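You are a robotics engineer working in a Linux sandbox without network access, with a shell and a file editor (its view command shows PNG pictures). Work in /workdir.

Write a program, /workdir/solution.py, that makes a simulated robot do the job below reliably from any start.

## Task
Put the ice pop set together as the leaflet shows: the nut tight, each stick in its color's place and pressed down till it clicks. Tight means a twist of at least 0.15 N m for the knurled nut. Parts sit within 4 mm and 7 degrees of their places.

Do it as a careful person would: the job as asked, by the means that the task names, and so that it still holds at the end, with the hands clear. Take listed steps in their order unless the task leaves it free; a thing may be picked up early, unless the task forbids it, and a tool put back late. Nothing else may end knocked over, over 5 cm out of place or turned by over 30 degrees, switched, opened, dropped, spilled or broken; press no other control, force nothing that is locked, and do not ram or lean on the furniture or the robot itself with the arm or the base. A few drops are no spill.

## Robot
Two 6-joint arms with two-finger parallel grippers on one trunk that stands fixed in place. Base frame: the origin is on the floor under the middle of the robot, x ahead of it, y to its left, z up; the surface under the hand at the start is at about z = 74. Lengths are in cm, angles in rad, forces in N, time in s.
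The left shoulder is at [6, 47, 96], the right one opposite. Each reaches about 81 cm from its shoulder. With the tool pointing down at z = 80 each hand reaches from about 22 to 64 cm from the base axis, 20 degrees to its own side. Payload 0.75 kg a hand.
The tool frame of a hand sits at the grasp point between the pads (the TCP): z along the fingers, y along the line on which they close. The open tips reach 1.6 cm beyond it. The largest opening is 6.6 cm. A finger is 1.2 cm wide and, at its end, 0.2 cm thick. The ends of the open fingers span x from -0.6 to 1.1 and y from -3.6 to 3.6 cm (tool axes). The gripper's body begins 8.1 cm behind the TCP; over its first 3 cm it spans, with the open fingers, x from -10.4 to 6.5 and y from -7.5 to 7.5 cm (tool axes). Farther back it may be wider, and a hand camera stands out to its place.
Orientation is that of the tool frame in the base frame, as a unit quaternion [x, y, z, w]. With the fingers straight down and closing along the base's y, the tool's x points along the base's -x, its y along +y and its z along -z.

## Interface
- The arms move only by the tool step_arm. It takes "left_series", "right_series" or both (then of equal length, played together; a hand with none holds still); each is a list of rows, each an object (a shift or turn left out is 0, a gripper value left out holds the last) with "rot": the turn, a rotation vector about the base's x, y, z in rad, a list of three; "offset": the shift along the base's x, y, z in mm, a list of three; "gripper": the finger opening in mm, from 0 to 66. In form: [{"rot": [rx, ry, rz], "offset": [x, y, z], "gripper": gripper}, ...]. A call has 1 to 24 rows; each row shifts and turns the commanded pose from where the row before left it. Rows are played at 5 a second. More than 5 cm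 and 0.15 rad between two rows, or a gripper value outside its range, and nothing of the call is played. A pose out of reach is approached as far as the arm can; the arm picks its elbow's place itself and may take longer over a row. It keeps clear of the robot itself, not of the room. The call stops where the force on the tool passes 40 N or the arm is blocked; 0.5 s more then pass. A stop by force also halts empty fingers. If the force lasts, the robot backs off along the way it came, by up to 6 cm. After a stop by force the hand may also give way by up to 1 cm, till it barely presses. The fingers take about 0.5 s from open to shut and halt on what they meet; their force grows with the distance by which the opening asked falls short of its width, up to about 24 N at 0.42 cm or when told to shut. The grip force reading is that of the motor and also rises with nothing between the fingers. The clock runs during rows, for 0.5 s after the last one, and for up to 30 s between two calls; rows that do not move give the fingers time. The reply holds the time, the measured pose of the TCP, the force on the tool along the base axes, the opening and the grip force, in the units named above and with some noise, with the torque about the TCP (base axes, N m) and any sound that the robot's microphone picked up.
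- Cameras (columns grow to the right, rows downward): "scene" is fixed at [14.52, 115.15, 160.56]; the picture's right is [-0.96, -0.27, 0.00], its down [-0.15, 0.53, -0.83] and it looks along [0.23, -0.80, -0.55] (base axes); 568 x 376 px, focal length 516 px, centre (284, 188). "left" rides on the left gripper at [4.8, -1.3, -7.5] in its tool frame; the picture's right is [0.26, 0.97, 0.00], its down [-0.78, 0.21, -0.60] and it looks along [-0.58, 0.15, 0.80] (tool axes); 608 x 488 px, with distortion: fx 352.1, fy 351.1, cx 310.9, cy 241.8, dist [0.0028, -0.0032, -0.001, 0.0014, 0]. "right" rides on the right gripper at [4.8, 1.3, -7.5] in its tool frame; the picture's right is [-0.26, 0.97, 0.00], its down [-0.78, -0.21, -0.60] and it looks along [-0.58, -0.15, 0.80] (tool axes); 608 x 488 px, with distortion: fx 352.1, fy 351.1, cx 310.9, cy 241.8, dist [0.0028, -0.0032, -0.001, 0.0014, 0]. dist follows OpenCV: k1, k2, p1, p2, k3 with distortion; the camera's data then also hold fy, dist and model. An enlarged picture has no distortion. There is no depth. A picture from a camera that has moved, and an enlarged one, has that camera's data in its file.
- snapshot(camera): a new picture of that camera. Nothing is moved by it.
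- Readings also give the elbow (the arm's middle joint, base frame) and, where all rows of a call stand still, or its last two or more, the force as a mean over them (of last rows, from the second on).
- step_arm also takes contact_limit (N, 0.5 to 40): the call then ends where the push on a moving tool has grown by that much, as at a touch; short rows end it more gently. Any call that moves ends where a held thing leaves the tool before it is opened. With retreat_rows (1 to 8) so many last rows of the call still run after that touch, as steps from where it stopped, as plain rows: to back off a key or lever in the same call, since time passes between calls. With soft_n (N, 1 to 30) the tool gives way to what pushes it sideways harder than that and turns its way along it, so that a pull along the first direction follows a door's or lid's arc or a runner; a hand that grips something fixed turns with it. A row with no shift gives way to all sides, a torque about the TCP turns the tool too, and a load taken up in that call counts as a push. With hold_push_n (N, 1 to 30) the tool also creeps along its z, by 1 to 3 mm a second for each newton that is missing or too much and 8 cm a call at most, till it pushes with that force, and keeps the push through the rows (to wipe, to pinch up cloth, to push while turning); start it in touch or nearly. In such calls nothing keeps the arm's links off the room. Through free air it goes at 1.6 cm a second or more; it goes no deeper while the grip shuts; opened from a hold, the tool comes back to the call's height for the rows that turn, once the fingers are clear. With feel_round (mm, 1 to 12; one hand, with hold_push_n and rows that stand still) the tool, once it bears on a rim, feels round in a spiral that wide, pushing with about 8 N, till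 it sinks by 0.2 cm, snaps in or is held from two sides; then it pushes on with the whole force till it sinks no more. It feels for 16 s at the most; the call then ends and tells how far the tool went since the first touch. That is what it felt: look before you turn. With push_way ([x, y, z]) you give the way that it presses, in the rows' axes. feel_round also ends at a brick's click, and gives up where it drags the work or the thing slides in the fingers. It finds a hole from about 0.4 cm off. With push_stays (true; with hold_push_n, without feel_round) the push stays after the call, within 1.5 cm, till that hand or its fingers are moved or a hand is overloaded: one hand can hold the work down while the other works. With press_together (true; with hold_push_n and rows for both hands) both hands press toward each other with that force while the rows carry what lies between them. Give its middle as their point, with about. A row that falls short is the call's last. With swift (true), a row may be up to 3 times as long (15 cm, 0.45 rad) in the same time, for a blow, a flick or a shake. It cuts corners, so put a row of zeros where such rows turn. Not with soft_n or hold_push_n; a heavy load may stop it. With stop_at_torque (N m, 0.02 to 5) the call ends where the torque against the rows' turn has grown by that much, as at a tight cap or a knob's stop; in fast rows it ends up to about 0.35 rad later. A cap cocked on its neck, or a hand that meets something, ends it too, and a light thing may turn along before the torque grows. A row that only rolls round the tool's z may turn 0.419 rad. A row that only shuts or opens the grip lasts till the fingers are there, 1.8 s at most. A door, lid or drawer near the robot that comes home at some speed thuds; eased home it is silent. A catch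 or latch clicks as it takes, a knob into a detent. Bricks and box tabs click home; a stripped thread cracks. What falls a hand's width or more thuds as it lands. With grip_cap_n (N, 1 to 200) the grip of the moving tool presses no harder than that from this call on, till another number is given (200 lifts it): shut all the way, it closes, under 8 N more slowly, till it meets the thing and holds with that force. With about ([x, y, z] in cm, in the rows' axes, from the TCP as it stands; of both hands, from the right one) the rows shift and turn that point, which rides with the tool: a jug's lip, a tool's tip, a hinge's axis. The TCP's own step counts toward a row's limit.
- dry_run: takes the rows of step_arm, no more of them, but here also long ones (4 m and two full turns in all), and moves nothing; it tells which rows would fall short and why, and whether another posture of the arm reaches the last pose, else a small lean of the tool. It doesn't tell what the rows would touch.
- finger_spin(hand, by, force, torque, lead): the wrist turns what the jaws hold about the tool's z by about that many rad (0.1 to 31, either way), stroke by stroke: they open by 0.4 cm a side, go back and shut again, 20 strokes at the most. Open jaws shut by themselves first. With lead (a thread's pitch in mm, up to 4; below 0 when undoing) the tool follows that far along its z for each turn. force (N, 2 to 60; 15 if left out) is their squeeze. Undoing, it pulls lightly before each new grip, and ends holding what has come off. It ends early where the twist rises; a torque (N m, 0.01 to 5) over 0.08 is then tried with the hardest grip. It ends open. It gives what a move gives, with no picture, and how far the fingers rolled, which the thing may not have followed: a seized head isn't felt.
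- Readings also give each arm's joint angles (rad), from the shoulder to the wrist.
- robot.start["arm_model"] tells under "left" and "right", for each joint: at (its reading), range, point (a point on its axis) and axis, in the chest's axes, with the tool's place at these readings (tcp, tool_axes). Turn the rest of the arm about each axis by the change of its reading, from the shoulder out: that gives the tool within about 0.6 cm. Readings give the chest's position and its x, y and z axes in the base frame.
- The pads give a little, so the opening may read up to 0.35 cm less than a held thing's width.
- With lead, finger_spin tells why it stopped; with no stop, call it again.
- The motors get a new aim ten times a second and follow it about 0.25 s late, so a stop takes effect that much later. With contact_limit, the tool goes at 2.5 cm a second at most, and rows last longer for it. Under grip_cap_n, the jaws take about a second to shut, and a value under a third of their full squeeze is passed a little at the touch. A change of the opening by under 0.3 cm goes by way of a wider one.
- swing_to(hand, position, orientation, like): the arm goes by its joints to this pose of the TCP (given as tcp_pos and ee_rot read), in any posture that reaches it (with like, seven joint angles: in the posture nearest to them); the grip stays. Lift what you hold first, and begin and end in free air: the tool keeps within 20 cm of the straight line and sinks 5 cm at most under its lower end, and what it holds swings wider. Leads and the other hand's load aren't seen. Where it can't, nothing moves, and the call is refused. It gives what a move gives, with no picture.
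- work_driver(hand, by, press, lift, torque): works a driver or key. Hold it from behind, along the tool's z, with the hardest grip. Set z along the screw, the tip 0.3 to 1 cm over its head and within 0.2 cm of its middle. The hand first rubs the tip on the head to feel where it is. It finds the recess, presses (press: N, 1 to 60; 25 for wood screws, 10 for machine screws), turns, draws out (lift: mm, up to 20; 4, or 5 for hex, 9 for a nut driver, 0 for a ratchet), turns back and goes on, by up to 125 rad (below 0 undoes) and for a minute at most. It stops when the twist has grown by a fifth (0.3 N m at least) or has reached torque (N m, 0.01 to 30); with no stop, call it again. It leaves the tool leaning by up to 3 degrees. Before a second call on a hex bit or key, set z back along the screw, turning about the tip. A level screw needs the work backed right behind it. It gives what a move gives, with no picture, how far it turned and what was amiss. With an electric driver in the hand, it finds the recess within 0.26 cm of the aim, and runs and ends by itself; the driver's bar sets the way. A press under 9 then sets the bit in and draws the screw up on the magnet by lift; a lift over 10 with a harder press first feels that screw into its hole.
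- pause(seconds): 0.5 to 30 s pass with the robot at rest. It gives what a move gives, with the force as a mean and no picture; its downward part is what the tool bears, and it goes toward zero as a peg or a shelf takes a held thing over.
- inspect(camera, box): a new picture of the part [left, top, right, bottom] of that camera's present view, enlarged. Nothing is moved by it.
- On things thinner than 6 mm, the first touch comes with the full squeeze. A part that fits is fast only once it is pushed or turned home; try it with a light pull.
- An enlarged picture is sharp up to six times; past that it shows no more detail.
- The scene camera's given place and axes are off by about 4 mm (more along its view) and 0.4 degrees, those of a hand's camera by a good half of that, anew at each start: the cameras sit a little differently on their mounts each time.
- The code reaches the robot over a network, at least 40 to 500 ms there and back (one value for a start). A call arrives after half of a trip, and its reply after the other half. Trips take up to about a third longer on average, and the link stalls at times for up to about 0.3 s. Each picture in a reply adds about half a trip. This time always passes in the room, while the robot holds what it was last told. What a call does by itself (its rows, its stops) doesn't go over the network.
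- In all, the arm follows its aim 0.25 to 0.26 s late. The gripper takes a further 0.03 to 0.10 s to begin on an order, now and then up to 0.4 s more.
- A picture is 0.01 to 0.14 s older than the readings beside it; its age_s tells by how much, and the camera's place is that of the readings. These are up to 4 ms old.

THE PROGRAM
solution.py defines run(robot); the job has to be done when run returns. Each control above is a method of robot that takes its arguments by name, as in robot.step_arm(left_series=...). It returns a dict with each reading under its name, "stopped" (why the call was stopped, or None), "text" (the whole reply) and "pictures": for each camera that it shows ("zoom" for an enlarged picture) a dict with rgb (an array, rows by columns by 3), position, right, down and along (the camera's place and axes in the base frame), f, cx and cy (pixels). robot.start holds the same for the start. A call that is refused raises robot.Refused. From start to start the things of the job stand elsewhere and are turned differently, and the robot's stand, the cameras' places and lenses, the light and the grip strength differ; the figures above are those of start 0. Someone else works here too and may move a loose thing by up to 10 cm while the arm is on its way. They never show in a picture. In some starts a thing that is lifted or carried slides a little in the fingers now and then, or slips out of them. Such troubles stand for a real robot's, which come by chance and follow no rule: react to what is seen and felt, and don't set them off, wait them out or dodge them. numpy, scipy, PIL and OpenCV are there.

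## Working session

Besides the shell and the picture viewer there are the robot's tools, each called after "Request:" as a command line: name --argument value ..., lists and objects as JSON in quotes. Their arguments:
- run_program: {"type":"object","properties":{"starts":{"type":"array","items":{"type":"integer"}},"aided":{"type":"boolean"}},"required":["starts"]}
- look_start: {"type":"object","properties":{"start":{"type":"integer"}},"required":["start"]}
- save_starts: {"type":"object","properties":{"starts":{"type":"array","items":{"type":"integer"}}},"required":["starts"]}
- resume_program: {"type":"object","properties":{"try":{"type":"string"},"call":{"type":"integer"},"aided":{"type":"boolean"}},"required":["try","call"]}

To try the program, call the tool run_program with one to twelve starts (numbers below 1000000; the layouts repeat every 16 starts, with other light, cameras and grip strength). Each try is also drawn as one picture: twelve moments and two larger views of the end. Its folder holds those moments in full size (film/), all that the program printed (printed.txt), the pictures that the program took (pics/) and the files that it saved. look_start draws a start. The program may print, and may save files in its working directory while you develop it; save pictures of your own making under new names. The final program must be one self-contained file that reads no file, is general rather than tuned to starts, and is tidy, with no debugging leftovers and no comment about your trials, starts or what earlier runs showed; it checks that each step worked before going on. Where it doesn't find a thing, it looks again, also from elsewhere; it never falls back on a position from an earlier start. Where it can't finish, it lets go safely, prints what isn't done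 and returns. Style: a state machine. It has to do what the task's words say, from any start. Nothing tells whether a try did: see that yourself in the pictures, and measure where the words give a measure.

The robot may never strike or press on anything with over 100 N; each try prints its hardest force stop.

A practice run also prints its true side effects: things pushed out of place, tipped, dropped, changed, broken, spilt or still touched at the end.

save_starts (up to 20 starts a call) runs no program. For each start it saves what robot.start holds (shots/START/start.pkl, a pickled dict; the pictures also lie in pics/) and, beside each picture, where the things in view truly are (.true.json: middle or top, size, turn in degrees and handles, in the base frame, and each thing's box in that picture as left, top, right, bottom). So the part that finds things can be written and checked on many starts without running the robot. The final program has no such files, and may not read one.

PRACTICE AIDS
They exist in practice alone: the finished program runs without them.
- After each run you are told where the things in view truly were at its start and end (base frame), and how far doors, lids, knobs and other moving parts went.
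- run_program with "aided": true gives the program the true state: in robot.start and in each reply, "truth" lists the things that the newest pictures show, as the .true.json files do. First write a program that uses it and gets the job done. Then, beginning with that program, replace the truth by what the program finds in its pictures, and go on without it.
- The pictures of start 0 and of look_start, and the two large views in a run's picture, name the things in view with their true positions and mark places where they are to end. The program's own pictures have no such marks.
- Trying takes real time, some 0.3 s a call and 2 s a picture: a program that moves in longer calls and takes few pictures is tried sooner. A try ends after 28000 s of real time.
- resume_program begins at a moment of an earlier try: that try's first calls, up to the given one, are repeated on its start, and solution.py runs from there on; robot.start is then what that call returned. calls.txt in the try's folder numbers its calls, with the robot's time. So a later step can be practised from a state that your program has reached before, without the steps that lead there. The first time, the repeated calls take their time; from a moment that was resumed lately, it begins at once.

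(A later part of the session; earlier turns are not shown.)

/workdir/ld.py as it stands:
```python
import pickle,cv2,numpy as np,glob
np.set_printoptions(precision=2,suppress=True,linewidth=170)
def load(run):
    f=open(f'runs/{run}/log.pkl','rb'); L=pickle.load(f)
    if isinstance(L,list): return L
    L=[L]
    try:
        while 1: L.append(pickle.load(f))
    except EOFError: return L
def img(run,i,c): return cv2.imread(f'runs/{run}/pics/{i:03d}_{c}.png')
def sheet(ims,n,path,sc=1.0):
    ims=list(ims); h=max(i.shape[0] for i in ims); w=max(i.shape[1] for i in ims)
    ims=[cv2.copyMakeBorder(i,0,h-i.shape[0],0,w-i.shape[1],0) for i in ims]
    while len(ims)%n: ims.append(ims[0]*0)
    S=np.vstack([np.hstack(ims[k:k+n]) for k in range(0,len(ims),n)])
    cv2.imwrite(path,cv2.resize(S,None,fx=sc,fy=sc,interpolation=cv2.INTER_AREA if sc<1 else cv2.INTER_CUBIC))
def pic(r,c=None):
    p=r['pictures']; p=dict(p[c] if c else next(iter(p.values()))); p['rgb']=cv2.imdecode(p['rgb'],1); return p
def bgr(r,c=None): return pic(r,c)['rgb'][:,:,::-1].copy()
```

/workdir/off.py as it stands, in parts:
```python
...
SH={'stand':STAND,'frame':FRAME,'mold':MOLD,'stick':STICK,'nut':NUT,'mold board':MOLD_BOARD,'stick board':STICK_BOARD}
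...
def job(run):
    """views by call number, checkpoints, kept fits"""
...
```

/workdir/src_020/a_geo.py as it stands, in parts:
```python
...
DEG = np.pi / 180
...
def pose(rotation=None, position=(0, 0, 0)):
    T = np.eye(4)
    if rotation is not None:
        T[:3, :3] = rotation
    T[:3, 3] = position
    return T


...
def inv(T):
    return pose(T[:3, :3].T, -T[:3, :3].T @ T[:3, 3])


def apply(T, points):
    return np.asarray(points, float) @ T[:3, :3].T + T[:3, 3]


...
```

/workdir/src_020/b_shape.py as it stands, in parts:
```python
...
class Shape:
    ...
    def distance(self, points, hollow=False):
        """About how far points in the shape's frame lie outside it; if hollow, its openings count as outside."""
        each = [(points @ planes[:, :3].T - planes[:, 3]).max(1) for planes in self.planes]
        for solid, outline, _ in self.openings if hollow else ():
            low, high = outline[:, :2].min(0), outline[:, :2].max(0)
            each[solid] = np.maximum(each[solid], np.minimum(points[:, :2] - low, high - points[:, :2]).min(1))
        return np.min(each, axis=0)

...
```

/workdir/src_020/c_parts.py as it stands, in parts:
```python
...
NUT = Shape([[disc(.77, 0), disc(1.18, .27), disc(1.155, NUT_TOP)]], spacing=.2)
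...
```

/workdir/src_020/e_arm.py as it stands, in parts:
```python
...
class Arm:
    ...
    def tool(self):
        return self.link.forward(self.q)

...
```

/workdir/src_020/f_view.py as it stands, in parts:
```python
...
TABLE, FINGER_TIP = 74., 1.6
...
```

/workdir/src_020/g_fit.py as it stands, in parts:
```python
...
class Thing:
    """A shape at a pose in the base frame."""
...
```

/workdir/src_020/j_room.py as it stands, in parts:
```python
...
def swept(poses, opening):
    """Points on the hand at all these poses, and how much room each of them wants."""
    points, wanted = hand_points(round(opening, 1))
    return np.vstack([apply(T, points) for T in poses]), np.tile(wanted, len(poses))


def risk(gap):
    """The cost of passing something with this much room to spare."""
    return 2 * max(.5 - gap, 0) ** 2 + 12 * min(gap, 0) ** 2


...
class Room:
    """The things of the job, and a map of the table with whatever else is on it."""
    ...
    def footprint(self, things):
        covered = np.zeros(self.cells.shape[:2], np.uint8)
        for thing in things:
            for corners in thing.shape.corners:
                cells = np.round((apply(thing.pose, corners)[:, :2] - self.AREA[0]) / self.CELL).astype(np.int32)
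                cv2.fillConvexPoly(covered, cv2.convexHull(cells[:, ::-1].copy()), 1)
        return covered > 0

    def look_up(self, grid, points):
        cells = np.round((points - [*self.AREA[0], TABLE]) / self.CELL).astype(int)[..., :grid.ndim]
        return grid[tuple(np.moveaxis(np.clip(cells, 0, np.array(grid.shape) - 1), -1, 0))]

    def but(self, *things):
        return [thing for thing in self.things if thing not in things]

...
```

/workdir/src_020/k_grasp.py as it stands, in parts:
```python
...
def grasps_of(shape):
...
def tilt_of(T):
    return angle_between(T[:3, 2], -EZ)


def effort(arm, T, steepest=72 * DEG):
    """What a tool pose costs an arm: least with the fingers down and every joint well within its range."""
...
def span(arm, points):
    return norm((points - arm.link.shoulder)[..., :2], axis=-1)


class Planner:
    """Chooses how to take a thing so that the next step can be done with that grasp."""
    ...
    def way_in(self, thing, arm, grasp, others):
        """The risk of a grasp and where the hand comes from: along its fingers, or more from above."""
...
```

```bash
cd /workdir && cat src/j_room.py src/k_grasp.py
```

```text
# ---------------------------------------------------------------- free room

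# The rail, the motor, the bracket, the camera and the wrist: least and most x, half width in y, least and most z.
HAND_BOXES = ((-2.2, 1.7, 7.5, -9.4, -6.8), (-4.2, 1.5, 2.5, -13., -8.3), (-11.8, -4.2, 2.4, -13.5, -9.2),
              (3.5, 6.4, 2.3, -9., -6.8), (-3.5, 3.5, 3.5, -23., -13.))
FINGER_EDGE = 1.1
# The x and z of the upper front edge of the robot's trunk.
TRUNK_CORNER = (18., 86.)


@functools.cache
def hand_points(opening):
    """Points on the hand in its tool frame, and how much room each of them wants."""
    points = [[(FINGER_EDGE, side * (opening / 2 + .2), z) for side in (1, -1) for z in (0., .5, 1.)]]
    for tip, root in finger_solids(opening)[:2]:
        for t in np.linspace(0, 1, 12) ** 1.5:
            corners = tip + (root - tip) * t
            points += [corners, (corners + np.roll(corners, 1, 0)) / 2][:1 + (t > .2)]
    for x0, x1, y, z0, z1 in HAND_BOXES:
        grid = np.stack(np.meshgrid(*[np.linspace(a, b, int((b - a) / 2.6) + 2) for a, b in ((x0, x1), (-y, y), (z0, z1))]), -1)
        skin = np.ones(grid.shape[:3], bool)
        skin[1:-1, 1:-1, :-1] = False
        points.append(grid[skin])
    points = np.vstack(points)
    return points, np.minimum(.1 + .09 * (FINGER_TIP - points[:, 2]), 1.2)


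def swept(poses, opening):
    """Points on the hand at all these poses, and how much room each of them wants."""
    points, wanted = hand_points(round(opening, 1))
    return np.vstack([apply(T, points) for T in poses]), np.tile(wanted, len(poses))


def risk(gap):
    """The cost of passing something with this much room to spare."""
    return 2 * max(.5 - gap, 0) ** 2 + 12 * min(gap, 0) ** 2


def middle_value(values):
    """The median along the first axis of those values that are known."""
    values = np.sort(values, axis=0)
    count = np.isfinite(values).sum(0, keepdims=True)
    return sum(np.take_along_axis(values, k, 0)[0] for k in (count // 2, (count - 1) // 2)) / 2


class Room:
    """The things of the job, and a map of the table with whatever else is on it."""
    AREA, CELL = np.array([[14., -70.], [94., 104.]]), .5

    def __init__(self, views, things):
        self.things = things
        plan = Plan(views, self.AREA, self.CELL)
        self.cells = np.stack(np.meshgrid(*map(np.arange, plan.size), indexing='ij'), -1) * self.CELL + self.AREA[0]
        layers = []
        for view in views:
            flat, clear = plan.lay(view, np.log(view.smooth + 4), TABLE)
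            layers.append(np.where(clear[..., None], flat, np.nan).transpose(1, 0, 2))
        layers, casts = np.array(layers), np.zeros((len(views), 1, 1, 3), np.float32)
        for _ in range(8):
            colours = middle_value(layers - casts)
            casts[:, 0, 0] = [middle_value((layer - colours)[::2, ::2].reshape(-1, 3)) for layer in layers]
            casts = np.nan_to_num(casts)
        gray = middle_value(colours[self.footprint([t for t in things if t.shape.radius > 10])])
        for arm in {view.arm for view in views}:
            own = gray + np.median([cast[0, 0] for cast, view in zip(casts, views) if view.arm is arm], axis=0)
            arm.gray = own[[0, 2]] - own[1]
        red, blue = (colours[..., k] - colours[..., 1] - gray[k] + gray[1] for k in (0, 2))
        light = np.exp(colours[..., 1])
        self.dbg = red, blue, light, colours #DEBUG
        vivid, hue = np.hypot(red, blue), np.arctan2(blue, red) / DEG
        wood = (vivid > .15) & (hue > HUES['wood'][0]) & (hue < HUES['wood'][1])
        usual = np.median(light[wood])
        plain = (wood & (light > .72 * usual) & (light < 1.4 * usual)) | ((vivid < .2) & (light < 1.02 * usual) & (light > .5 * usual))
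        covered = ndimage.binary_dilation(self.footprint(things), iterations=5)
        self.front = np.percentile(self.cells[ndimage.binary_opening(plain & wood, iterations=3), 0], .5)
        other = ~(plain | covered) & (self.cells[..., 0] > self.front + 2)
        other = ndimage.binary_opening(np.pad(other, 8, 'edge'), np.ones((3, 3)))
        other = ndimage.binary_closing(other, np.ones((9, 9)))[8:-8, 8:-8]
        self.bare = ~other & ((self.cells > [self.front, WORKSPACE[0, 1] + 12]) & (self.cells < WORKSPACE[1] - 6)).all(2)
        pale = ndimage.uniform_filter(((vivid < .2) & (light > 1.1 * usual)) * 1., 11) > .3
        checked = ndimage.uniform_filter(((np.abs(hue + 15) < 25) & (vivid > .15) & (light > .8 * usual)) * 1., 17) > .15
        tallest = np.where(checked, 1., np.where(pale | np.isnan(light), 27., 8.))
        self.height = np.minimum(2.5 * self.CELL * ndimage.distance_transform_edt(other), tallest)
        levels = np.arange(0, 32, self.CELL, dtype=np.float32)
        aside = np.dstack([cv2.distanceTransform(np.uint8(self.height <= z), cv2.DIST_L2, 0) * self.CELL for z in levels])
        gaps = np.dstack([np.hypot(aside[..., :k + 1].clip(0, 99), levels[k::-1]).min(2) for k in range(len(levels))])
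        self.gaps = gaps - .2 - (gaps == 0)

    def footprint(self, things):
        covered = np.zeros(self.cells.shape[:2], np.uint8)
        for thing in things:
            for corners in thing.shape.corners:
                cells = np.round((apply(thing.pose, corners)[:, :2] - self.AREA[0]) / self.CELL).astype(np.int32)
                cv2.fillConvexPoly(covered, cv2.convexHull(cells[:, ::-1].copy()), 1)
        return covered > 0

    def look_up(self, grid, points):
        cells = np.round((points - [*self.AREA[0], TABLE]) / self.CELL).astype(int)[..., :grid.ndim]
        return grid[tuple(np.moveaxis(np.clip(cells, 0, np.array(grid.shape) - 1), -1, 0))]

    def but(self, *things):
        return [thing for thing in self.things if thing not in things]

    def elbow_room(self, thing):
        """For each cell of the table, how far it is from the table's edge and from everything but this thing."""
        return ndimage.distance_transform_edt(self.bare & ~self.footprint(self.but(thing))) * self.CELL

    def distances(self, points, things):
        """How far points are from these things, from whatever else is on the table and from the robot's trunk."""
        gaps = np.minimum(self.look_up(self.gaps, points), (points[:, [0, 2]] - TRUNK_CORNER).max(1))
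        for thing in things:
            local = apply(inv(thing.pose), points)
            near = (np.abs(local - thing.shape.middle) < thing.shape.half + 2.5).all(1)
            if near.any():
                gaps[near] = np.minimum(gaps[near], thing.shape.distance(local[near], hollow=True))
        return gaps

    def hand_gap(self, poses, opening, things):
        """The least room that the hand has beyond what it wants; minus infinity where it would touch."""
        points, wanted = swept(poses, opening)
        gaps = np.minimum(self.distances(points, things), points[:, 2] - TABLE)
        return np.where(gaps > wanted / 4 - .15, gaps - wanted, -np.inf).min()


# ---------------------------------------------------------------- choosing grasps and places

STANDOFF, LEVEL_TILT = 5., 100 * DEG
EASY_SPAN, LIFTING_SPAN = 38., 65.
Grasp = collections.namedtuple('Grasp', 'tool width opening cost part')
Choice = collections.namedtuple('Choice', 'cost thing arm grasp way_in way_out place')
NO_CHOICE = Choice(np.inf, *[None] * 6)


def pinches(part, centre, closing, approach, angles, depth, width, cost=0., spare=(2.2, 1.)):
    """Grasps in a thing's frame: the tips pass the centre by depth, and the approach swings about the closing line."""
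    for angle, sign in itertools.product(angles, (1, -1)):
        y, z = sign * closing, rot(closing * angle * DEG) @ approach
        tool = pose(np.c_[np.cross(y, z), y, z], centre + z * (depth - FINGER_TIP))
        for k, extra in enumerate(spare):
            yield Grasp(tool, width, min(width + extra, WIDEST), cost + .3 * k, part)


@functools.cache
def grasps_of(shape):
    def swing(least, most, step=15):
        return sorted({sign * angle for angle in range(least, most + 1, step) for sign in (1, -1)})

    around = [rot(EZ * angle * DEG) @ EX for angle in range(0, 180, 15)]
    if shape is STAND:
        sets = [pinches('post', EZ * 5.5, y, -EZ, swing(30, 60), 1.5, 1.6, spare=[3.]) for y in around]
    elif shape is FRAME:
        sets = [pinches('middle', EZ * .25, EY, -EZ, swing(0, 40, 10), depth, 4.4, cost, [1.6])
                for depth, cost in ((1.1, 0), (.6, .5), (.12, 1))]
        sets += [pinches('tab', (x, 0, 1.6), EX, -EZ, swing(0, 60), .8, .44, 2.5) for x in (-10.97, 10.97)]
    elif shape is NUT:
        sets = [pinches('top', EZ, y, -EZ, [0], .55, 2.3) for y in around]
        sets += [pinches('side', EZ * z, y, -EZ, swing(15, 60), depth, 2.3, cost) for y in around
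                 for z, depth, cost in ((1., .5, 0), (1.2, .3, 1.5))]
        sets += [pinches('side', EZ * .7, y, -EZ, swing(120, 150), .5, 2.3, 1.) for y in around]
    elif shape is MOLD:
        sets = [pinches('neck', EZ * 7.75, y, -EZ, swing(0, 60, 10), 1., width, cost)
                for y, width, cost in ((EY, 2.5, 0), (EX, 4.5, .4))]
        sets += [pinches('body', EZ * 4., y, -EZ, swing(75, 135), .7, width, 1.) for y, width in ((EY, 2.3), (EX, 4.3))]
    else:
        sets = [pinches('blade', EZ * z, y, EZ, swing(0, 135), depth, width, (1.1 - depth) + (-3.2 - z) / 3)
                for y, width in ((EY, .3), (EX, 1.06)) for z in (-3.2, -4.3) for depth in (1.1, .6)]
        sets += [pinches('handle', EZ * 2.6, y, -EZ, swing(0, 135), depth, width, (1.5 - depth) / 2 + cost)
                 for y, width, cost in ((EY, 1.16, 0), (EX, 1.94, .2)) for depth in (1.5, .8, .4)]
        sets += [pinches('cap', side * EX + EZ * .17, EY, -side * EX, swing(0, 45), .9, 3.2, .8) for side in (1, -1)]
        sets += [pinches('rim', side * axis * edge + EZ * z, EZ, -side * axis, swing(0, 60), depth, width, cost, [2.])
                 for axis, edge, z, depth, width, cost in ((EX, 1.8, -.06, .4, .83, .8), (EY, 1.35, .1, .25, .35, 2.))
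                 for side in (1, -1)]

    def fits(grasp):
        points, wanted = hand_points(round(grasp.width + .3, 1))
        return (shape.distance(apply(grasp.tool, points), hollow=shape is FRAME) - wanted / 3).min() > -.02

    return [grasp for grasp in itertools.chain(*sets) if fits(grasp)]


@functools.cache
def skew_grasps_of(shape):
    """Grasps that meet a thing a little askew, for where it cannot be taken squarely."""
    skews = np.array(list(itertools.product((-20, -10, 0, 10, 20), (-5, 0, 5), (-15, 0, 15)))) * DEG
    turns = [(shift(z=1) @ turn(skew) @ shift(z=-1), 6 * norm(skew[::2])) for skew in skews]
    return [grasp._replace(tool=grasp.tool @ T, cost=grasp.cost + cost)
            for grasp in grasps_of(shape) if grasp.opening > grasp.width + 1.5 or shape is NUT for T, cost in turns]


@functools.cache
def grasps_by(shape, part):
    return [grasp for grasp in grasps_of(shape) if grasp.part == part]


def rests_of(shape):
    """The ways to leave a thing on the table with its middle over the origin, and their costs."""
    ways = {MOLD: [(0, 0, 0), (84, 90, 5), (83, 0, 5)], NUT: [(0, 0, 0)] + [(90, roll, 5) for roll in range(0, 180, 15)],
            STICK: [(105, 90, 0), (115, 0, 0), (77, 90, .7), (68, 0, .7)]}.get(shape, [(0, 0, 0)])
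    for (tilt, roll, cost), flip in itertools.product(ways, (0, 180)):
        if tilt or not flip:
            T = resting(shape, tilt, roll + flip, 0)
            yield shift(z=TABLE - apply(T, shape.point)[:, 2].min()) @ T, cost


def both_ways(T):
    return T, T @ turn(EZ * np.pi)


def tilt_of(T):
    return angle_between(T[:3, 2], -EZ)


def effort(arm, T, steepest=72 * DEG):
    """What a tool pose costs an arm: least with the fingers down and every joint well within its range."""
    q = arm.link.inverse(T) if tilt_of(T) < steepest else None
    slack = arm.link.slack(q)
    if slack <= LEAST_SLACK:
        return np.inf
    return (.8 * tilt_of(T) ** 2 + .02 * q[5] ** 2 + .1 * q[3] ** 2
            + 10 * max(.3 - slack, 0) ** 2 + 600 * max(.08 - slack, 0) ** 2)


def approach(T, way):
    """Poses along the way in to a grasp, from the last to the first."""
    return [pose(None, step) @ T for step in (way * 0, way * .2, way * .5, way, way + EZ * 4)]


def span(arm, points):
    return norm((points - arm.link.shoulder)[..., :2], axis=-1)


class Planner:
    """Chooses how to take a thing so that the next step can be done with that grasp."""

    def __init__(self, rig, room):
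        self.rig, self.room = rig, room

    def take(self, thing, arms, grasps, sequel, limit=9., ignored=()):
        """The cheapest of these grasps; sequel(arm, grasp, limit) gives the cost and the place of what follows it."""
        others, best = self.room.but(thing, *ignored), NO_CHOICE
        ranked = [(grasp.cost + effort(arm, thing.pose @ grasp.tool), arm, grasp) for arm in arms for grasp in grasps
                  if thing.pose[2, :3] @ grasp.tool[:3, 2] < 0 and span(arm, thing.pose[:3, 3]) < 85]
        ways = self.ways_out(thing, others)
        for cost, arm, grasp in sorted(ranked, key=lambda entry: entry[0]):
            if cost >= limit:
                break
            T = thing.pose @ grasp.tool
            danger, way_in = self.way_in(thing, arm, grasp, others)
            cost += danger
            for way_cost, way_out in ways:
                if cost + way_cost >= limit:
                    break
                poses = [pose(None, way_out * t) @ T for t in (.3, .6, 1)]
                if arm.reaches(poses[-1], slack=LEAST_SLACK) and risk(self.room.hand_gap(poses, grasp.width, others)) < danger + 1:
                    extra, place = sequel(arm, grasp, limit - cost - way_cost)
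                    if cost + way_cost + extra < limit:
                        limit = cost + way_cost + extra
                        best = Choice(limit, thing, arm, grasp, way_in, way_out, place)
                    break
        return best

    def way_in(self, thing, arm, grasp, others):
        """The risk of a grasp and where the hand comes from: along its fingers, or more from above."""
        T, best = thing.pose @ grasp.tool, (np.inf, None)
        least = risk(self.room.hand_gap([T], grasp.opening, others))
        for steep in (0., .5, 1.):
            way = unit(EZ * steep - T[:3, 2] * (1 - steep)) * STANDOFF
            if least + steep / 2 < best[0] and arm.reaches(pose(None, way) @ T, slack=LEAST_SLACK):
                points, wanted = swept(approach(T, way), grasp.opening)
                if (thing.shape.distance(apply(inv(thing.pose), points), thing.shape is FRAME) - wanted / 2).min() > 0:
                    cost = steep / 2 + risk(self.room.hand_gap(approach(T, way), grasp.opening, others))
                    best = min(best, (cost, way), key=lambda entry: entry[0])
        return best

    def ways_out(self, thing, others):
        """Shifts that free a thing so that it can then rise, the safest first."""
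        cloud = apply(thing.pose, thing.shape.cloud)
        rise = 6.5 if thing.shape is STICK and thing.pose[2, 2] > .8 else 3.5
        ways = [(0., EZ * rise)] + [(cost, rot(EZ * angle) @ [out, 0, up]) for angle in np.arange(12) * np.pi / 6
                                    for cost, out, up in ((.3, 1.5, rise), (.5, 3.5, 2.5), (.8, 6., .8))]
        rated = []
        for cost, way in ways:
            path = [way * t for t in (.25, .5, .75, 1)] + [way + EZ * z for z in (1., 2, 3, 4.5, 6, 8)]
            gap = self.room.distances(np.vstack([cloud + step for step in path]), others).min()
            rated.append((cost + 4 * min(max(.1 - gap, 0), .6), way))
        return sorted(rated, key=lambda entry: entry[0])

    def haul(self, thing, arm, farthest):
        """The shift along the table that brings a heavy thing this near to the shoulder and meets the least."""
        if span(arm, thing.middle) < farthest:
            return np.zeros(3)
        cloud, others = apply(thing.pose, thing.shape.cloud), self.room.but(thing)
        ways = [rot(EZ * angle) @ EX * length for angle in np.arange(24) * np.pi / 12 for length in np.arange(1., 16)]

        def cost(way):
            passed = np.vstack([cloud + way * t for t in (.5, 1)])
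            return (.1 * norm(way) + 9 * (not self.room.look_up(self.room.bare, cloud + way).all()) + sum(
                max(.3 - self.room.distances(passed, [other]).min(), 0) * other.shape.radius / 6 for other in others))
        return min((way for way in ways if farthest - 1.1 < span(arm, thing.middle + way) < farthest), key=cost, default=np.zeros(3))

    def into(self, thing, places, rise):
        """A sequel: the thing is lowered into one of these places from that height."""
        def sequel(arm, grasp, limit):
            best = (np.inf, None)
            for place in itertools.chain(*map(both_ways, places)):
                T = place @ grasp.tool
                cost = 2 * effort(arm, T, 55 * DEG)
                if cost < min(limit, best[0]) and arm.reaches(shift(z=rise) @ T):
                    cost += risk(self.room.hand_gap([T, shift(z=2) @ T], grasp.width + 1, self.room.but(thing)))
                    best = min(best, (cost, place), key=lambda entry: entry[0])
            return best
        return sequel

    def next_effort(self, thing, place):
        """What it will cost to take a thing from this place in the way that its step needs."""
        arm = self.rig.right if thing.shape is STICK else self.rig.left
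        grasps = [grasp for grasp in grasps_of(thing.shape) if grasp.cost in (0, .4)
                  and (grasp.part == 'blade' if thing.shape is STICK else tilt_of(grasp.tool) < 46 * DEG)]
        return min(effort(arm, place @ grasp.tool) + risk(self.room.hand_gap([place @ grasp.tool], grasp.opening, self.room.but(thing)))
                   for grasp in sorted(grasps, key=lambda grasp: place[2, :3] @ grasp.tool[:3, 2])[:4])

    def onto_table(self, thing, shunned=None):
        """A sequel: the thing is put down on a free spot that is handy for its next step and away from some points."""
        shape, room = thing.shape, self.room.elbow_room(thing)
        spots = self.room.cells[::3, ::3][room[::3, ::3] > shape.half[:2].min() + .5]
        spots = np.c_[spots, np.zeros(len(spots))]
        reach = span(self.rig.right if shape is STICK else self.rig.left, spots)
        if shape is STAND:
            wishes = ((reach - EASY_SPAN) / 5) ** 2
        else:
            wishes = ((np.maximum(np.abs(reach - 43) - 9, 0) / 3) ** 2 + .01 * norm((spots - thing.middle)[:, :2], axis=1)
                      + .02 * np.maximum(self.room.front + 14 - spots[:, 0], 0) ** 2)
        if shunned is not None:
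            wishes[spatial.cKDTree(shunned[:, :2]).query(spots[:, :2])[0] < shape.radius + 3] = np.inf
        options = []
        for (rest, cost), yaw in itertools.product(rests_of(shape), np.arange(24) * np.pi / 12):
            T = turn(EZ * yaw) @ rest
            outline = apply(T, np.vstack([np.vstack(shape.corners)[::3], shape.cloud[::2]]))
            spare = self.room.look_up(room, spots[:, None] + outline).min(1)
            options.append((T, np.where(spare > 1, cost + wishes + .12 * np.maximum(5 - spare, 0) ** 2, np.inf)))

        def sequel(arm, grasp, limit):
            ranked, best = [], (np.inf, None)
            for T, costs in options:
                tool = T @ grasp.tool
                if tilt_of(tool) < 72 * DEG:
                    stretch = norm(spots + apply(tool, -EZ * arm.link.hand) - arm.link.shoulder, axis=1)
                    costs = np.where(stretch < arm.link.upper + arm.link.fore - 2.5, costs, np.inf)
                    ranked += [(costs[k], pose(None, spots[k]) @ T) for k in np.argsort(costs)[:30:6] if costs[k] < limit]
            for cost, place in sorted(ranked, key=lambda entry: entry[0]):
                T = place @ grasp.tool
                if cost >= limit:
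                    break
                cost += effort(arm, T)
                if cost < limit and arm.reaches(shift(z=3) @ T, T @ shift(z=-STANDOFF)):
                    poses = [T, shift(z=3) @ T, shift(z=7) @ T, T @ shift(z=-STANDOFF)]
                    cost += risk(self.room.hand_gap(poses, grasp.opening, self.room.but(thing)))
                    cost += self.next_effort(thing, place) if cost < limit and shape is not STAND else 0
                    if cost < limit:
                        limit, best = cost, (cost, place)
            return best
        return sequel

    def hand_over(self, arm, grasp, limit):
        """A sequel: where in the air the right hand holds a stick for the left to take it by the handle."""
        best, left = (np.inf, None), self.rig.left
        takings = [(cost, taking) for cost, taking in takings_beside(grasp) if cost < limit]
        for (near, taking), bearing, slope, roll in itertools.product(
                takings, (70, 100, 130, 160), (25, 50, 75, 100), range(0, 360, 30)):
            for height in (15, 21):
                place = pose(rot(EZ * bearing * DEG) @ rot(EY * slope * DEG) @ rot(EZ * roll * DEG),
                             (self.room.front + 14, -2, TABLE + height))
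                given, taken = place @ grasp.tool, place @ taking.tool
                if given[1, 2] < -.1 or taken[1, 2] > .1:
                    break
                cost = near + (effort(arm, given, LEVEL_TILT) + effort(left, taken, LEVEL_TILT)) / 3 + (height - 15) / 30
                if cost < limit and arm.reaches(given @ shift(z=-STANDOFF)) and left.reaches(taken @ shift(z=-7)):
                    poses = [T @ shift(z=-back) for T in (given, taken) for back in (0, 6)]
                    if self.room.hand_gap(poses, taking.opening, self.room.but(arm.held)) > 1:
                        limit, best = cost, (cost, (place, taking))
        return best


def takings_beside(grasp):
    """The two ways to take a stick by its handle, each with the risk of meeting the hand that holds it."""
    giver, wanted = hand_points(round(grasp.width + 2, 1))
    taker, wants = hand_points(round(BY_HANDLE.opening, 1))
    for flip in both_ways(np.eye(4)):
        apart = spatial.distance.cdist(apply(grasp.tool, giver), apply(flip @ BY_HANDLE.tool, taker))
        yield risk((apart - wanted[:, None] - wants).min() - .8), BY_HANDLE._replace(tool=flip @ BY_HANDLE.tool)


BY_TOP = next(pinches('top', EZ, EY, -EZ, [0], .55, 2.3, spare=[1.2]))
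BY_HANDLE = next(pinches('handle', EZ * 2.6, EY, -EZ, [0], 1.5, 1.16))
```

```bash
cd /workdir && cat src/g_fit.py src/c_parts.py && cat off.py t33.py mk.sh exp/main.py
```

```text
# ---------------------------------------------------------------- fitting shapes to pictures

class Thing:
    """A shape at a pose in the base frame."""

    def __init__(self, shape, T, colour=None):
        self.name, self.shape, self.pose, self.colour = NAMES[shape], shape, T, colour
        self.score = self.in_view = 0.

    def at(self, T):
        return Thing(self.shape, T, self.colour)

    @property
    def middle(self):
        return apply(self.pose, self.shape.middle)

    def hides(self, eye, points):
        rays = points - eye
        near = norm(np.cross(rays, self.middle - eye), axis=1) < self.shape.radius * norm(rays, axis=1)
        if near.any():
            back = inv(self.pose)
            near[near] = self.shape.hides(apply(back, eye), apply(back, points[near]))
        return near


class Edges:
    """The steps in a picture that lie across a thing's edges, within some reach of where they are expected."""

    def __init__(self, view, thing, reach, others):
        self.view = view
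        shape, C = thing.shape, view.pose
        to_camera = inv(C) @ thing.pose
        index, _ = shape.seen_edges(inv(to_camera)[:3, 3], thing.colour is None)
        local = apply(to_camera, shape.point[index])
        index = index[view.sees(view.pixels(local)) & (local[:, 2] > 1)]
        for other in others:
            index = index[~other.hides(C[:3, 3], apply(thing.pose, shape.point[index]) * .995 + C[:3, 3] * .005)]
        self.points = shape.point[index]
        if len(index) < 6:
            self.points = self.points[:0]
            return
        local = apply(to_camera, self.points)
        pixels = view.pixels(local)
        self.zoom = view.f / local[:, 2]

        def in_picture(directions):
            return (view.pixels(local + directions @ to_camera[:3, :3].T * .001) - pixels) / .001

        along = in_picture(shape.tangent[index])
        stretch = norm(along, axis=1) + 1e-9
        along /= stretch[:, None]
        self.normal = along[:, ::-1] * [1, -1]
        outward = (self.normal * in_picture(shape.face_a[index] + shape.face_b[index])).sum(1)
        self.normal[outward < 0] *= -1
        self.weight = shape.length[index] * np.minimum(stretch / self.zoom, 1)
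        span = int(np.clip(reach * np.median(self.zoom), 4, 70))
        steps = np.arange(-span - 2, span + 3)
        line = pixels[:, None] + steps[:, None] * self.normal[:, None]
        a, b = (view.sample(view.smooth, line + side * along[:, None]) for side in (1, -1))
        slope = norm((a + b)[:, 2:] - (a + b)[:, :-2], axis=2) / 4
        before, here, after = slope[:, :-2], slope[:, 1:-1], slope[:, 2:]
        clean = (np.maximum(here - norm(a - b, axis=2)[:, 2:-2] / 2, 0) / (3.5 if shape in (STICK, NUT) else 6)) ** 1.5
        strength = clean / (clean + 1) * ((here > before) & (here >= after) & view.sees(line[:, 2:-2]))
        if thing.colour:
            tint = view.sample(view.tint(thing.colour), line) / 255
            inner, outer = ndimage.maximum_filter1d(tint, 3)[:, :-4], ndimage.minimum_filter1d(tint, 5)[:, 4:]
            strength *= np.clip((inner - outer) / .4, .4 * inner, 1)
        offset = steps[2:-2] + np.clip((before - after) / (2 * (before + after - 2 * here) - 1e-6), -.5, .5)
        best = np.argsort(-strength, axis=1)[:, :5]
        self.strength = np.take_along_axis(strength, best, 1)
        self.found = np.take_along_axis(offset, best, 1) + (pixels * self.normal).sum(1, keepdims=True)

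    def expected(self, to_camera):
        return (self.view.pixels(apply(to_camera, self.points)) * self.normal).sum(1)

    def match(self, T, slack):
        """For each edge point: the step nearby, how well it matches and the spread of its place in pixels."""
        spread = np.hypot(slack * self.zoom, 1.)
        expected = self.expected(inv(self.view.pose) @ T)
        off = self.found - expected[:, None]
        likely = self.strength * np.exp(-.5 * (off / spread[:, None]) ** 2)
        return expected + (likely ** 2 * off).sum(1) / ((likely ** 2).sum(1) + 1e-9), likely.max(1), spread

    def equations(self, T, slack, pivot):
        """Normal equations for a turn about the pivot and a shift, along the base's axes."""
        found, likely, spread = self.match(T, slack)
        C = self.view.pose
        local = apply(inv(C) @ T, self.points)
        pull = np.c_[self.normal, -(self.normal * local[:, :2]).sum(1) / local[:, 2]] * self.zoom[:, None] @ C[:3, :3].T
        J = np.c_[np.cross(apply(T, self.points) - pivot, pull), pull]
        w = likely * self.weight / spread ** 2 * min(2., 60 / self.weight.sum())
        return J.T @ (J * w[:, None]), J.T @ (w * (found - self.expected(inv(C) @ T)))


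def edges_of(thing, views, reach, others=()):
    return [e for e in (Edges(view, thing, reach, others) for view in views) if len(e.points)]


def freedom(tilt=20., yaw=20., level=3., height=3.):
    """How far a fit may stray from its first guess: in degrees and cm."""
    return np.array([tilt * DEG, tilt * DEG, yaw * DEG, level, level, height])


FREE, RESTING = freedom(), freedom(tilt=.3, height=.06)


def fit(thing, views, reach, free=FREE, others=(), axes=np.eye(3)):
    """The thing moved to where its edges match the views best, with the share that matches as its score."""
    thing, anchor = thing.at(thing.pose), thing.pose @ pose(None, thing.shape.middle)
    both = np.kron(np.eye(2), axes)
    prior = both @ np.diag(free ** -2.) @ both.T
    while True:
        edges = edges_of(thing, views, reach, others)
        for slack in np.geomspace(reach / 2, reach / 5, 5):
            centred = thing.pose @ pose(None, thing.shape.middle)
            sums = [e.equations(thing.pose, slack, thing.middle) for e in edges]
            step = np.linalg.solve(prior + sum(H for H, _ in sums), prior @ delta(centred, anchor) + sum(b for _, b in sums))
            thing.pose = moved(centred, step) @ pose(None, -thing.shape.middle)
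        if reach < .3:
            break
        reach = max(reach / 2, .25)
    rate(thing, edges)
    return thing


def rate(thing, edges):
    """Notes how much of the thing's edges is in view, in cm, and which share of them the pictures bear out."""
    thing.in_view = sum(e.weight.sum() for e in edges)
    thing.score = sum(e.match(thing.pose, .07)[1] @ e.weight for e in edges) / (thing.in_view + 1.)
    return thing.score


def views_of(point, views, count):
    """The nearest views that have this point in sight."""
    seeing = [v for v in views if v.sees(v.project(point[None]))[0] and (point - v.pose[:3, 3]) @ v.pose[:3, 2] > 1]
    return sorted(seeing, key=lambda v: norm(v.pose[:3, 3] - point))[:count]


POST_X, POST_TOP, PIN_TOP, STUD_TOP = 8.8, 7.1, 8., 8.7
FRAME_THICK, FLANGE_Z, MOLD_TOP, NUT_TOP = .5, 5.9, 8.75, 1.68
HANDLE_END, BLADE_END = 4.15, -5.38
SLOTS = [(x, y) for y in (3.6, -3.6) for x in (-6.6, 0., 6.6)]

STAND = Shape([slab(11.5, 6.2, 1.6, 0, .9)]
              + [[disc(1.05, .9, x), disc(.8, 1.5, x)] for x in (-POST_X, 0, POST_X)]
              + [[disc(.8, 1.3, x), disc(.8, POST_TOP, x)] for x in (-POST_X, 0, POST_X)]
              + [[disc(r, z, x, n=12) for r, z in ((.3, POST_TOP), (.3, top - .2), (.16, top))]
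                 for x, top in ((-POST_X, PIN_TOP), (0, STUD_TOP), (POST_X, PIN_TOP))], spacing=.4)
FRAME = Shape([slab(11.24, 5.82, 1.25, 0, FRAME_THICK)]
              + [slab(.25, 1.67, .1, FRAME_THICK, 2.5, x) for x in (-10.95, 10.95)],
              [(0, ring(2.36, 1.36, .8, FRAME_THICK, x, y), True) for x, y in SLOTS]
              + [(0, disc(.37, FRAME_THICK, x, n=12), True) for x in (-POST_X, 0, POST_X)], spacing=.4)
MOLD = Shape([[ring(1.8, .72, .55, 0), ring(1.95, .95, .72, .35), ring(2.29, 1.31, .8, FLANGE_Z)],
              slab(2.66, 1.66, 1., FLANGE_Z, 6.2), slab(2.31, 1.31, .82, 6.2, MOLD_TOP)],
             [(2, ring(1.98, .98, .59, MOLD_TOP), False)])
STICK = Shape([slab(2.58, 1.58, .94, 0, .35), tongue(.97, .55, .68, .35, HANDLE_END),
               slab(1.88, .88, .55, -.48, 0), tongue(.52, .15, .48, -.48, BLADE_END)], spacing=.25)
NUT = Shape([[disc(.77, 0), disc(1.18, .27), disc(1.155, NUT_TOP)]], spacing=.2)
STUD = Shape([[disc(r, z, n=12) for r, z in ((.29, -.4), (.29, .95), (.2, 1.1))]], spacing=.1)
MOLD_BOARD = Shape([slab(12.2, 13.5, 1., 0, .5), slab(11.1, 5.9, 1., .5, 3., 0, -7.1)],
                   [(1, ring(2.3, 1.25, .75, 3., x, y), False) for x in (-7.2, 0, 7.2) for y in (-4.05, -10.05)],
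                   spacing=.6)
STICK_BOARD = Shape([slab(11., 9., 1., 0, .5), slab(10.5, 5., .8, 5.5, 6.5, 0, 3.4)]
                    + [slab(.3, 4.8, .2, .5, 5.5, x, 3.4) for x in (-9.6, 9.6)],
                    [(1, ring(.65, .25, .05, 6.5, x, y, 1), False) for x in (-7.2, 0, 7.2) for y in (.4, 6.4)],
                    spacing=.6)
NAMES = {STAND: 'stand', FRAME: 'frame', MOLD: 'mold', STICK: 'stick', NUT: 'nut', STUD: 'stud',
         MOLD_BOARD: 'mold board', STICK_BOARD: 'stick board'}


from ld import *
import time,json,os,sys
exec(''.join(open(f).read() for f in sorted(glob.glob('src/*.py'))))
ZO={'ice pop stand':4.35,'slotted frame':1.25,'ice pop mold':4.4,'knurled nut':.85,'mold drying board':1.5,'stick drying board':3.25}
def survey(run,cal=True):
    L=load(run)
    class R: start=L[0][2]
    g=Rig(R); V=[]; truth={}
    for n,k,r in L:
        g.reply.update(r)
        for t in r.get('truth',[]): truth[(t['name'],tuple(np.round(t['centre'][:2])))]=t
        if n=='snapshot' and k['camera']!='scene':
            a=getattr(g,k['camera']); V.append(View(pic(r),a))
    f=f'v/cal_{run}.pkl'
    if cal and os.path.exists(f):
        e,g.points=pickle.load(open(f,'rb'))
        for a,x in zip(g.arms,e): a.adopt(x)
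        for v in V: v.mask_fingers()
    return g,V,list(truth.values())

def CHECKPOINT(*a): pass
def NOTE(*a,keep=None):
    if os.environ.get('V'): print('     ',*[('%.2f'%x if isinstance(x,float) else x) for x in a])
SH={'stand':STAND,'frame':FRAME,'mold':MOLD,'stick':STICK,'nut':NUT,'mold board':MOLD_BOARD,'stick board':STICK_BOARD}
def things(run): return [Thing(SH[n],T,c) for n,T,c in pickle.load(open(f'v/things_{run}.pkl','rb'))]
def overlay(v,ts,others=(),size=300,margin=1.1,full=False):
    c=v.project(ts[0].middle); r=ts[0].shape.radius*v.f/norm(v.pose[:3,3]-ts[0].middle)*margin; sc=size/2/r
    if full: sc=full; c=np.zeros(2); r=0
    im=cv2.warpAffine(v.rgb[:,:,::-1],np.array([[sc,0,-(c[0]-r)*sc],[0,sc,-(c[1]-r)*sc]]),tuple((v.size*sc).astype(int)) if full else (size,size),flags=cv2.INTER_CUBIC)
    for t in ts:
        e=Edges(v,t,.3,[o for o in list(others)+list(ts) if o is not t])
        if len(e.points):
            for u,l in zip(v.project(apply(t.pose,e.points)),e.match(t.pose,.07)[1]): cv2.circle(im,tuple(np.round((u-c+r)*sc*8).astype(int)),8,(0,int(255*min(1,l*1.5)),int(255*min(1,2-2*l))),-1,cv2.LINE_AA,3)
    return im
def job(run):
    """views by call number, checkpoints, kept fits"""
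    L=load(run); P,K=pickle.load(open(f'runs/{run}/points.pkl','rb'))
    class R: start=L[0][2]
    p=P[min(P)]; R.start={**p['start'],**R.start}
    g=Rig(R); V={}
    for a,e,gr in zip(g.arms,p['errors'],p['gray']): a.adopt(e); a.gray=gr
    class Lazy(dict):
        def __missing__(s,i):
            g.reply.update(S[i]); return View(pic(L[i][2]),getattr(g,L[i][1]['camera']))
    S={}
    for i,(n,k,r) in enumerate(L):
        g.reply.update(r)
        if n=='snapshot' and k['camera']!='scene': S[i]=dict(g.reply)
    V=Lazy(); V.calls=list(S); g.log=L
    return g,V,P,[(i,w,[Thing(SH[n],T,c) for n,T,c in ts]) for i,w,ts in K]
from off import *
run=sys.argv[1]; c=int(sys.argv[2]); side=sys.argv[3]; dz=float(sys.argv[4]) if len(sys.argv)>4 else 0
g,V,P,K=job(run)
p=P[max(k for k in P if k<c)]
R=Room.__new__(Room); R.__dict__.update(p['room']); R.things=[Thing(SH[n],T,col) for n,T,col in p['things']]
for i in range(c+1): g.reply.update(g.log[i][2])
arm=getattr(g,side)
pts,w=hand_points(round(arm.opening,1)); W=apply(shift(z=dz)@arm.tool,pts)
def rep(name,d):
    k=d.argmin()
    if d[k]<3: print(name,'gap %.2f wanted %.2f'%(d[k],w[k]),'tool',pts[k],'at',W[k])
rep('map',R.look_up(R.gaps,W)); rep('table',W[:,2]-TABLE)
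for t in R.things: rep(f'{t.name} {t.colour} {t.middle}',t.shape.distance(apply(inv(t.pose),W),hollow=True))
# mk.sh [limit] [stop state] [resume run] [call]
cat src/*.py exp/rec.py exp/main.py > solution.py; echo "LIMIT=${1:-80}; STOP='${2:-}'; RESUME=('${3:-}',${4:-0})" >> solution.py; python -c "import solution"
import os, traceback
REC=None; KEPT=[]; POINTS={}; COUNT=[0]
def NOTE(*a,keep=None):
    REC.note(*[x for x in a if x is not None])
    if keep: KEPT.append((len(REC.log)-1,a[0],[(t.name,t.pose.copy(),t.colour) for t in keep]))
def CHECKPOINT(J,state):
    COUNT[0]+=1
    NOTE('STATE',state.name,'clock',float(J.rig.reply['clock']),'cpu',time.process_time(),'MB',__import__('resource').getrusage(0).ru_maxrss>>10)
    if J.room:
        POINTS[len(REC.log)-1]=dict(state=state.name,start={k:v for k,v in J.rig.reply.items() if k!='pictures'},errors=[a.errors for a in J.rig.arms],gray=[a.gray for a in J.rig.arms],
            things=[(t.name,t.pose.copy(),t.colour) for t in J.room.things],room={k:v for k,v in J.room.__dict__.items() if k not in('things','dbg')},done=[t in J.done for t in J.room.things])
        pickle.dump((POINTS,KEPT),open('points.pkl','wb'))
    if COUNT[0]>LIMIT or state.name==STOP: raise SystemError('limit')
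def run(robot):
    global REC
    REC=Rec(robot); state=State.CALIBRATE; P=None
    if robot.start['clock']>1:
        P=pickle.load(open(f'/workdir/runs/{RESUME[0]}/points.pkl','rb'))[0][RESUME[1]]
        REC.start={**P['start'],**robot.start,'arm_model':P['start']['arm_model']}
    J=Job(REC)
    if P:
        SH={'stand':STAND,'frame':FRAME,'mold':MOLD,'stick':STICK,'nut':NUT,'mold board':MOLD_BOARD,'stick board':STICK_BOARD}
        for a,e,g in zip(J.rig.arms,P['errors'],P['gray']): a.adopt(e); a.gray=g; a.find_aim()
        R=J.room=Room.__new__(Room); R.__dict__.update(P['room']); R.things=[Thing(SH[n],T,c) for n,T,c in P['things']]
        J.planner,J.hands,J.done,state=Planner(J.rig,R),Hands(J.rig,R),{t for t,d in zip(R.things,P.get('done',[])) if d},State[P['state']]
    try: J.run(state); print('lacks',J.lacks()); NOTE('END',J.lacks())
    except SystemError: print('stopped by the harness')
    except Exception: print(traceback.format_exc()[-700:]); NOTE(traceback.format_exc())
    finally: REC.save(); pickle.dump((POINTS,KEPT),open('points.pkl','wb'))
```

```bash
cd /workdir && export OMP_NUM_THREADS=1 && cat > t42.py <<'EOF'
from off import *
run=sys.argv[1]; 
g,V,P,K=job(run)
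ims=[]
for c in map(int,sys.argv[2:]):
    p=P[c]
    R=Room.__new__(Room); R.__dict__.update(p['room']); R.things=[Thing(SH[n],T,col) for n,T,col in p['things']]
    nut=[t for t in R.things if t.shape is NUT][0]
    print(c,p['state'],nut.middle,nut.pose[:3,2])
    pl=Planner(g,R)
    for arm in g.arms:
        rows=[]
        for gr in grasps_of(NUT):
            T=nut.pose@gr.tool
            if nut.pose[2,:3]@gr.tool[:3,2]>=0: continue
            e=effort(arm,T)
            if e<99:
                pts,w=swept([T],gr.opening)
                gm=(R.look_up(R.gaps,pts)-w).min()
                gt=min((t.shape.distance(apply(inv(t.pose),pts),hollow=True)-w).min() for t in R.but(nut))
                rows.append((gr.cost+e+risk(min(gm,gt)),gr.part,round(tilt_of(T)/DEG),round(e,2),round(gm,2),round(gt,2),round((pts[:,2]-TABLE-w).min(),2),pl.way_in(nut,arm,gr,R.but(nut))[0]))
        print(arm.side,len(rows),'span',span(arm,nut.middle))
        for r in sorted(rows)[:4]: print('  ',r)
        print('  best by things only')
        for r in sorted(rows,key=lambda r:r[3]+risk(r[5]))[:3]: print('  ',r)
    h=np.uint8(np.clip(R.height*9,0,255)); im=cv2.applyColorMap(h,cv2.COLORMAP_JET); im[R.height==0]=255; im[R.footprint(R.things)]=(0,0,0)
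    ims.append(cv2.resize(im[::-1,::-1],None,fx=2.5,fy=2.5,interpolation=cv2.INTER_NEAREST))
cv2.imwrite('v/a.png',np.vstack(ims))
EOF
python t42.py 020_start18 131 216; cat runs/020_start18/trace.txt | grep -n -E "STATE|TROUBLE|seize" | head -30
```

```text
131 RECOVER [ 62.83 -10.66  74.71] [0. 0. 1.]
left 0 span 81.22259102025711
  best by things only
right 120 span 67.43159732351958
   (np.float64(18.780675544380177), 'side', 30, np.float64(0.52), np.float64(6.33), np.float64(-1.01), np.float64(0.46), inf)
   (np.float64(19.080675544380178), 'side', 30, np.float64(0.52), np.float64(6.74), np.float64(-1.01), np.float64(0.46), inf)
   (np.float64(19.38708997675818), 'side', 30, np.float64(1.25), np.float64(5.76), np.float64(-1.05), np.float64(0.09), inf)
   (np.float64(19.68708997675818), 'side', 30, np.float64(1.25), np.float64(5.94), np.float64(-1.05), np.float64(0.09), inf)
  best by things only
   (np.float64(18.780675544380177), 'side', 30, np.float64(0.52), np.float64(6.33), np.float64(-1.01), np.float64(0.46), inf)
   (np.float64(19.080675544380178), 'side', 30, np.float64(0.52), np.float64(6.74), np.float64(-1.01), np.float64(0.46), inf)
   (np.float64(19.819485655472114), 'side', 30, np.float64(0.47), np.float64(7.19), np.float64(-1.04), np.float64(0.46), inf)
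216 SURVEY [ 62.82 -10.66  74.7 ] [0. 0. 1.]
left 0 span 81.21601570550908
  best by things only
right 120 span 67.42744274141135
   (np.float64(19.645392962838525), 'side', 30, np.float64(0.47), np.float64(7.19), np.float64(-1.04), np.float64(0.45), inf)
   (np.float64(19.656400436754648), 'side', 30, np.float64(0.53), np.float64(6.25), np.float64(-1.04), np.float64(0.45), inf)
   (np.float64(19.690913164919806), 'side', 30, np.float64(1.4), np.float64(5.66), np.float64(-1.06), np.float64(0.07), inf)
   (np.float64(19.703842560302302), 'side', 30, np.float64(0.56), np.float64(7.69), np.float64(-1.04), np.float64(0.45), inf)
  best by things only
   (np.float64(19.645392962838525), 'side', 30, np.float64(0.47), np.float64(7.19), np.float64(-1.04), np.float64(0.45), inf)
   (np.float64(19.945392962838525), 'side', 30, np.float64(0.47), np.float64(7.19), np.float64(-1.04), np.float64(0.45), inf)
   (np.float64(19.656400436754648), 'side', 30, np.float64(0.53), np.float64(6.25), np.float64(-1.04), np.float64(0.45), inf)
1:[0] STATE CALIBRATE clock 0.00 cpu 0.42 MB 90
32:[84] STATE STAND clock 157.00 cpu 61.09 MB 426
33:[84] seize stand [52.27  5.92 78.37] left post 1.60 tilt 29.96 then 30.00 cost 0.83 [0.  0.  3.5]
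42:[106] STATE STAND clock 230.50 cpu 61.98 MB 426
43:[106] STATE FRAME clock 230.50 cpu 61.99 MB 426
45:[110] seize frame [56.43 34.19 77.19] left middle 4.40 tilt 0.06 then 0.00 cost 0.08 [0.  0.  3.5]
55:[131] STATE FRAME clock 279.70 cpu 62.63 MB 426
56:[131] STATE NUT clock 279.70 cpu 62.64 MB 426
57:[131] TROUBLE no loose nut can be taken
58:[131] STATE RECOVER clock 279.70 cpu 74.17 MB 426
59:[134] STATE SURVEY clock 298.60 cpu 74.23 MB 426
62:[216] STATE STAND clock 449.10 cpu 81.20 MB 426
63:[216] STATE FRAME clock 449.10 cpu 81.21 MB 426
64:[216] STATE NUT clock 449.10 cpu 81.22 MB 426
65:[216] TROUBLE no loose nut can be taken
66:[216] STATE RECOVER clock 449.10 cpu 92.18 MB 426
67:[216] STATE SURVEY clock 449.10 cpu 92.20 MB 426
70:[298] STATE STAND clock 615.80 cpu 99.85 MB 426
71:[298] STATE FRAME clock 615.80 cpu 99.87 MB 426
72:[298] STATE NUT clock 615.80 cpu 99.90 MB 426
73:[298] TROUBLE no loose nut can be taken
74:[298] STATE RECOVER clock 615.80 cpu 112.11 MB 426
75:[298] STATE SURVEY clock 615.80 cpu 112.13 MB 426
78:[380] STATE STAND clock 784.80 cpu 120.46 MB 426
79:[380] STATE FRAME clock 784.80 cpu 120.49 MB 426
80:[380] STATE NUT clock 784.80 cpu 120.52 MB 426
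81:[380] seize nut [ 62.81 -10.65  74.72] right side 2.30 tilt 24.81 then 24.81 cost 25.60 [0.  0.  3.5]
90:[408] STATE NUT clock 861.00 cpu 130.12 MB 426
91:[408] seize nut [39.54  5.16 74.79] left top 2.30 tilt 0.00 then 0.00 cost 0.45 [0.  0.  3.5]
101:[430] STATE SCREW clock 917.90 cpu 130.64 MB 426
```

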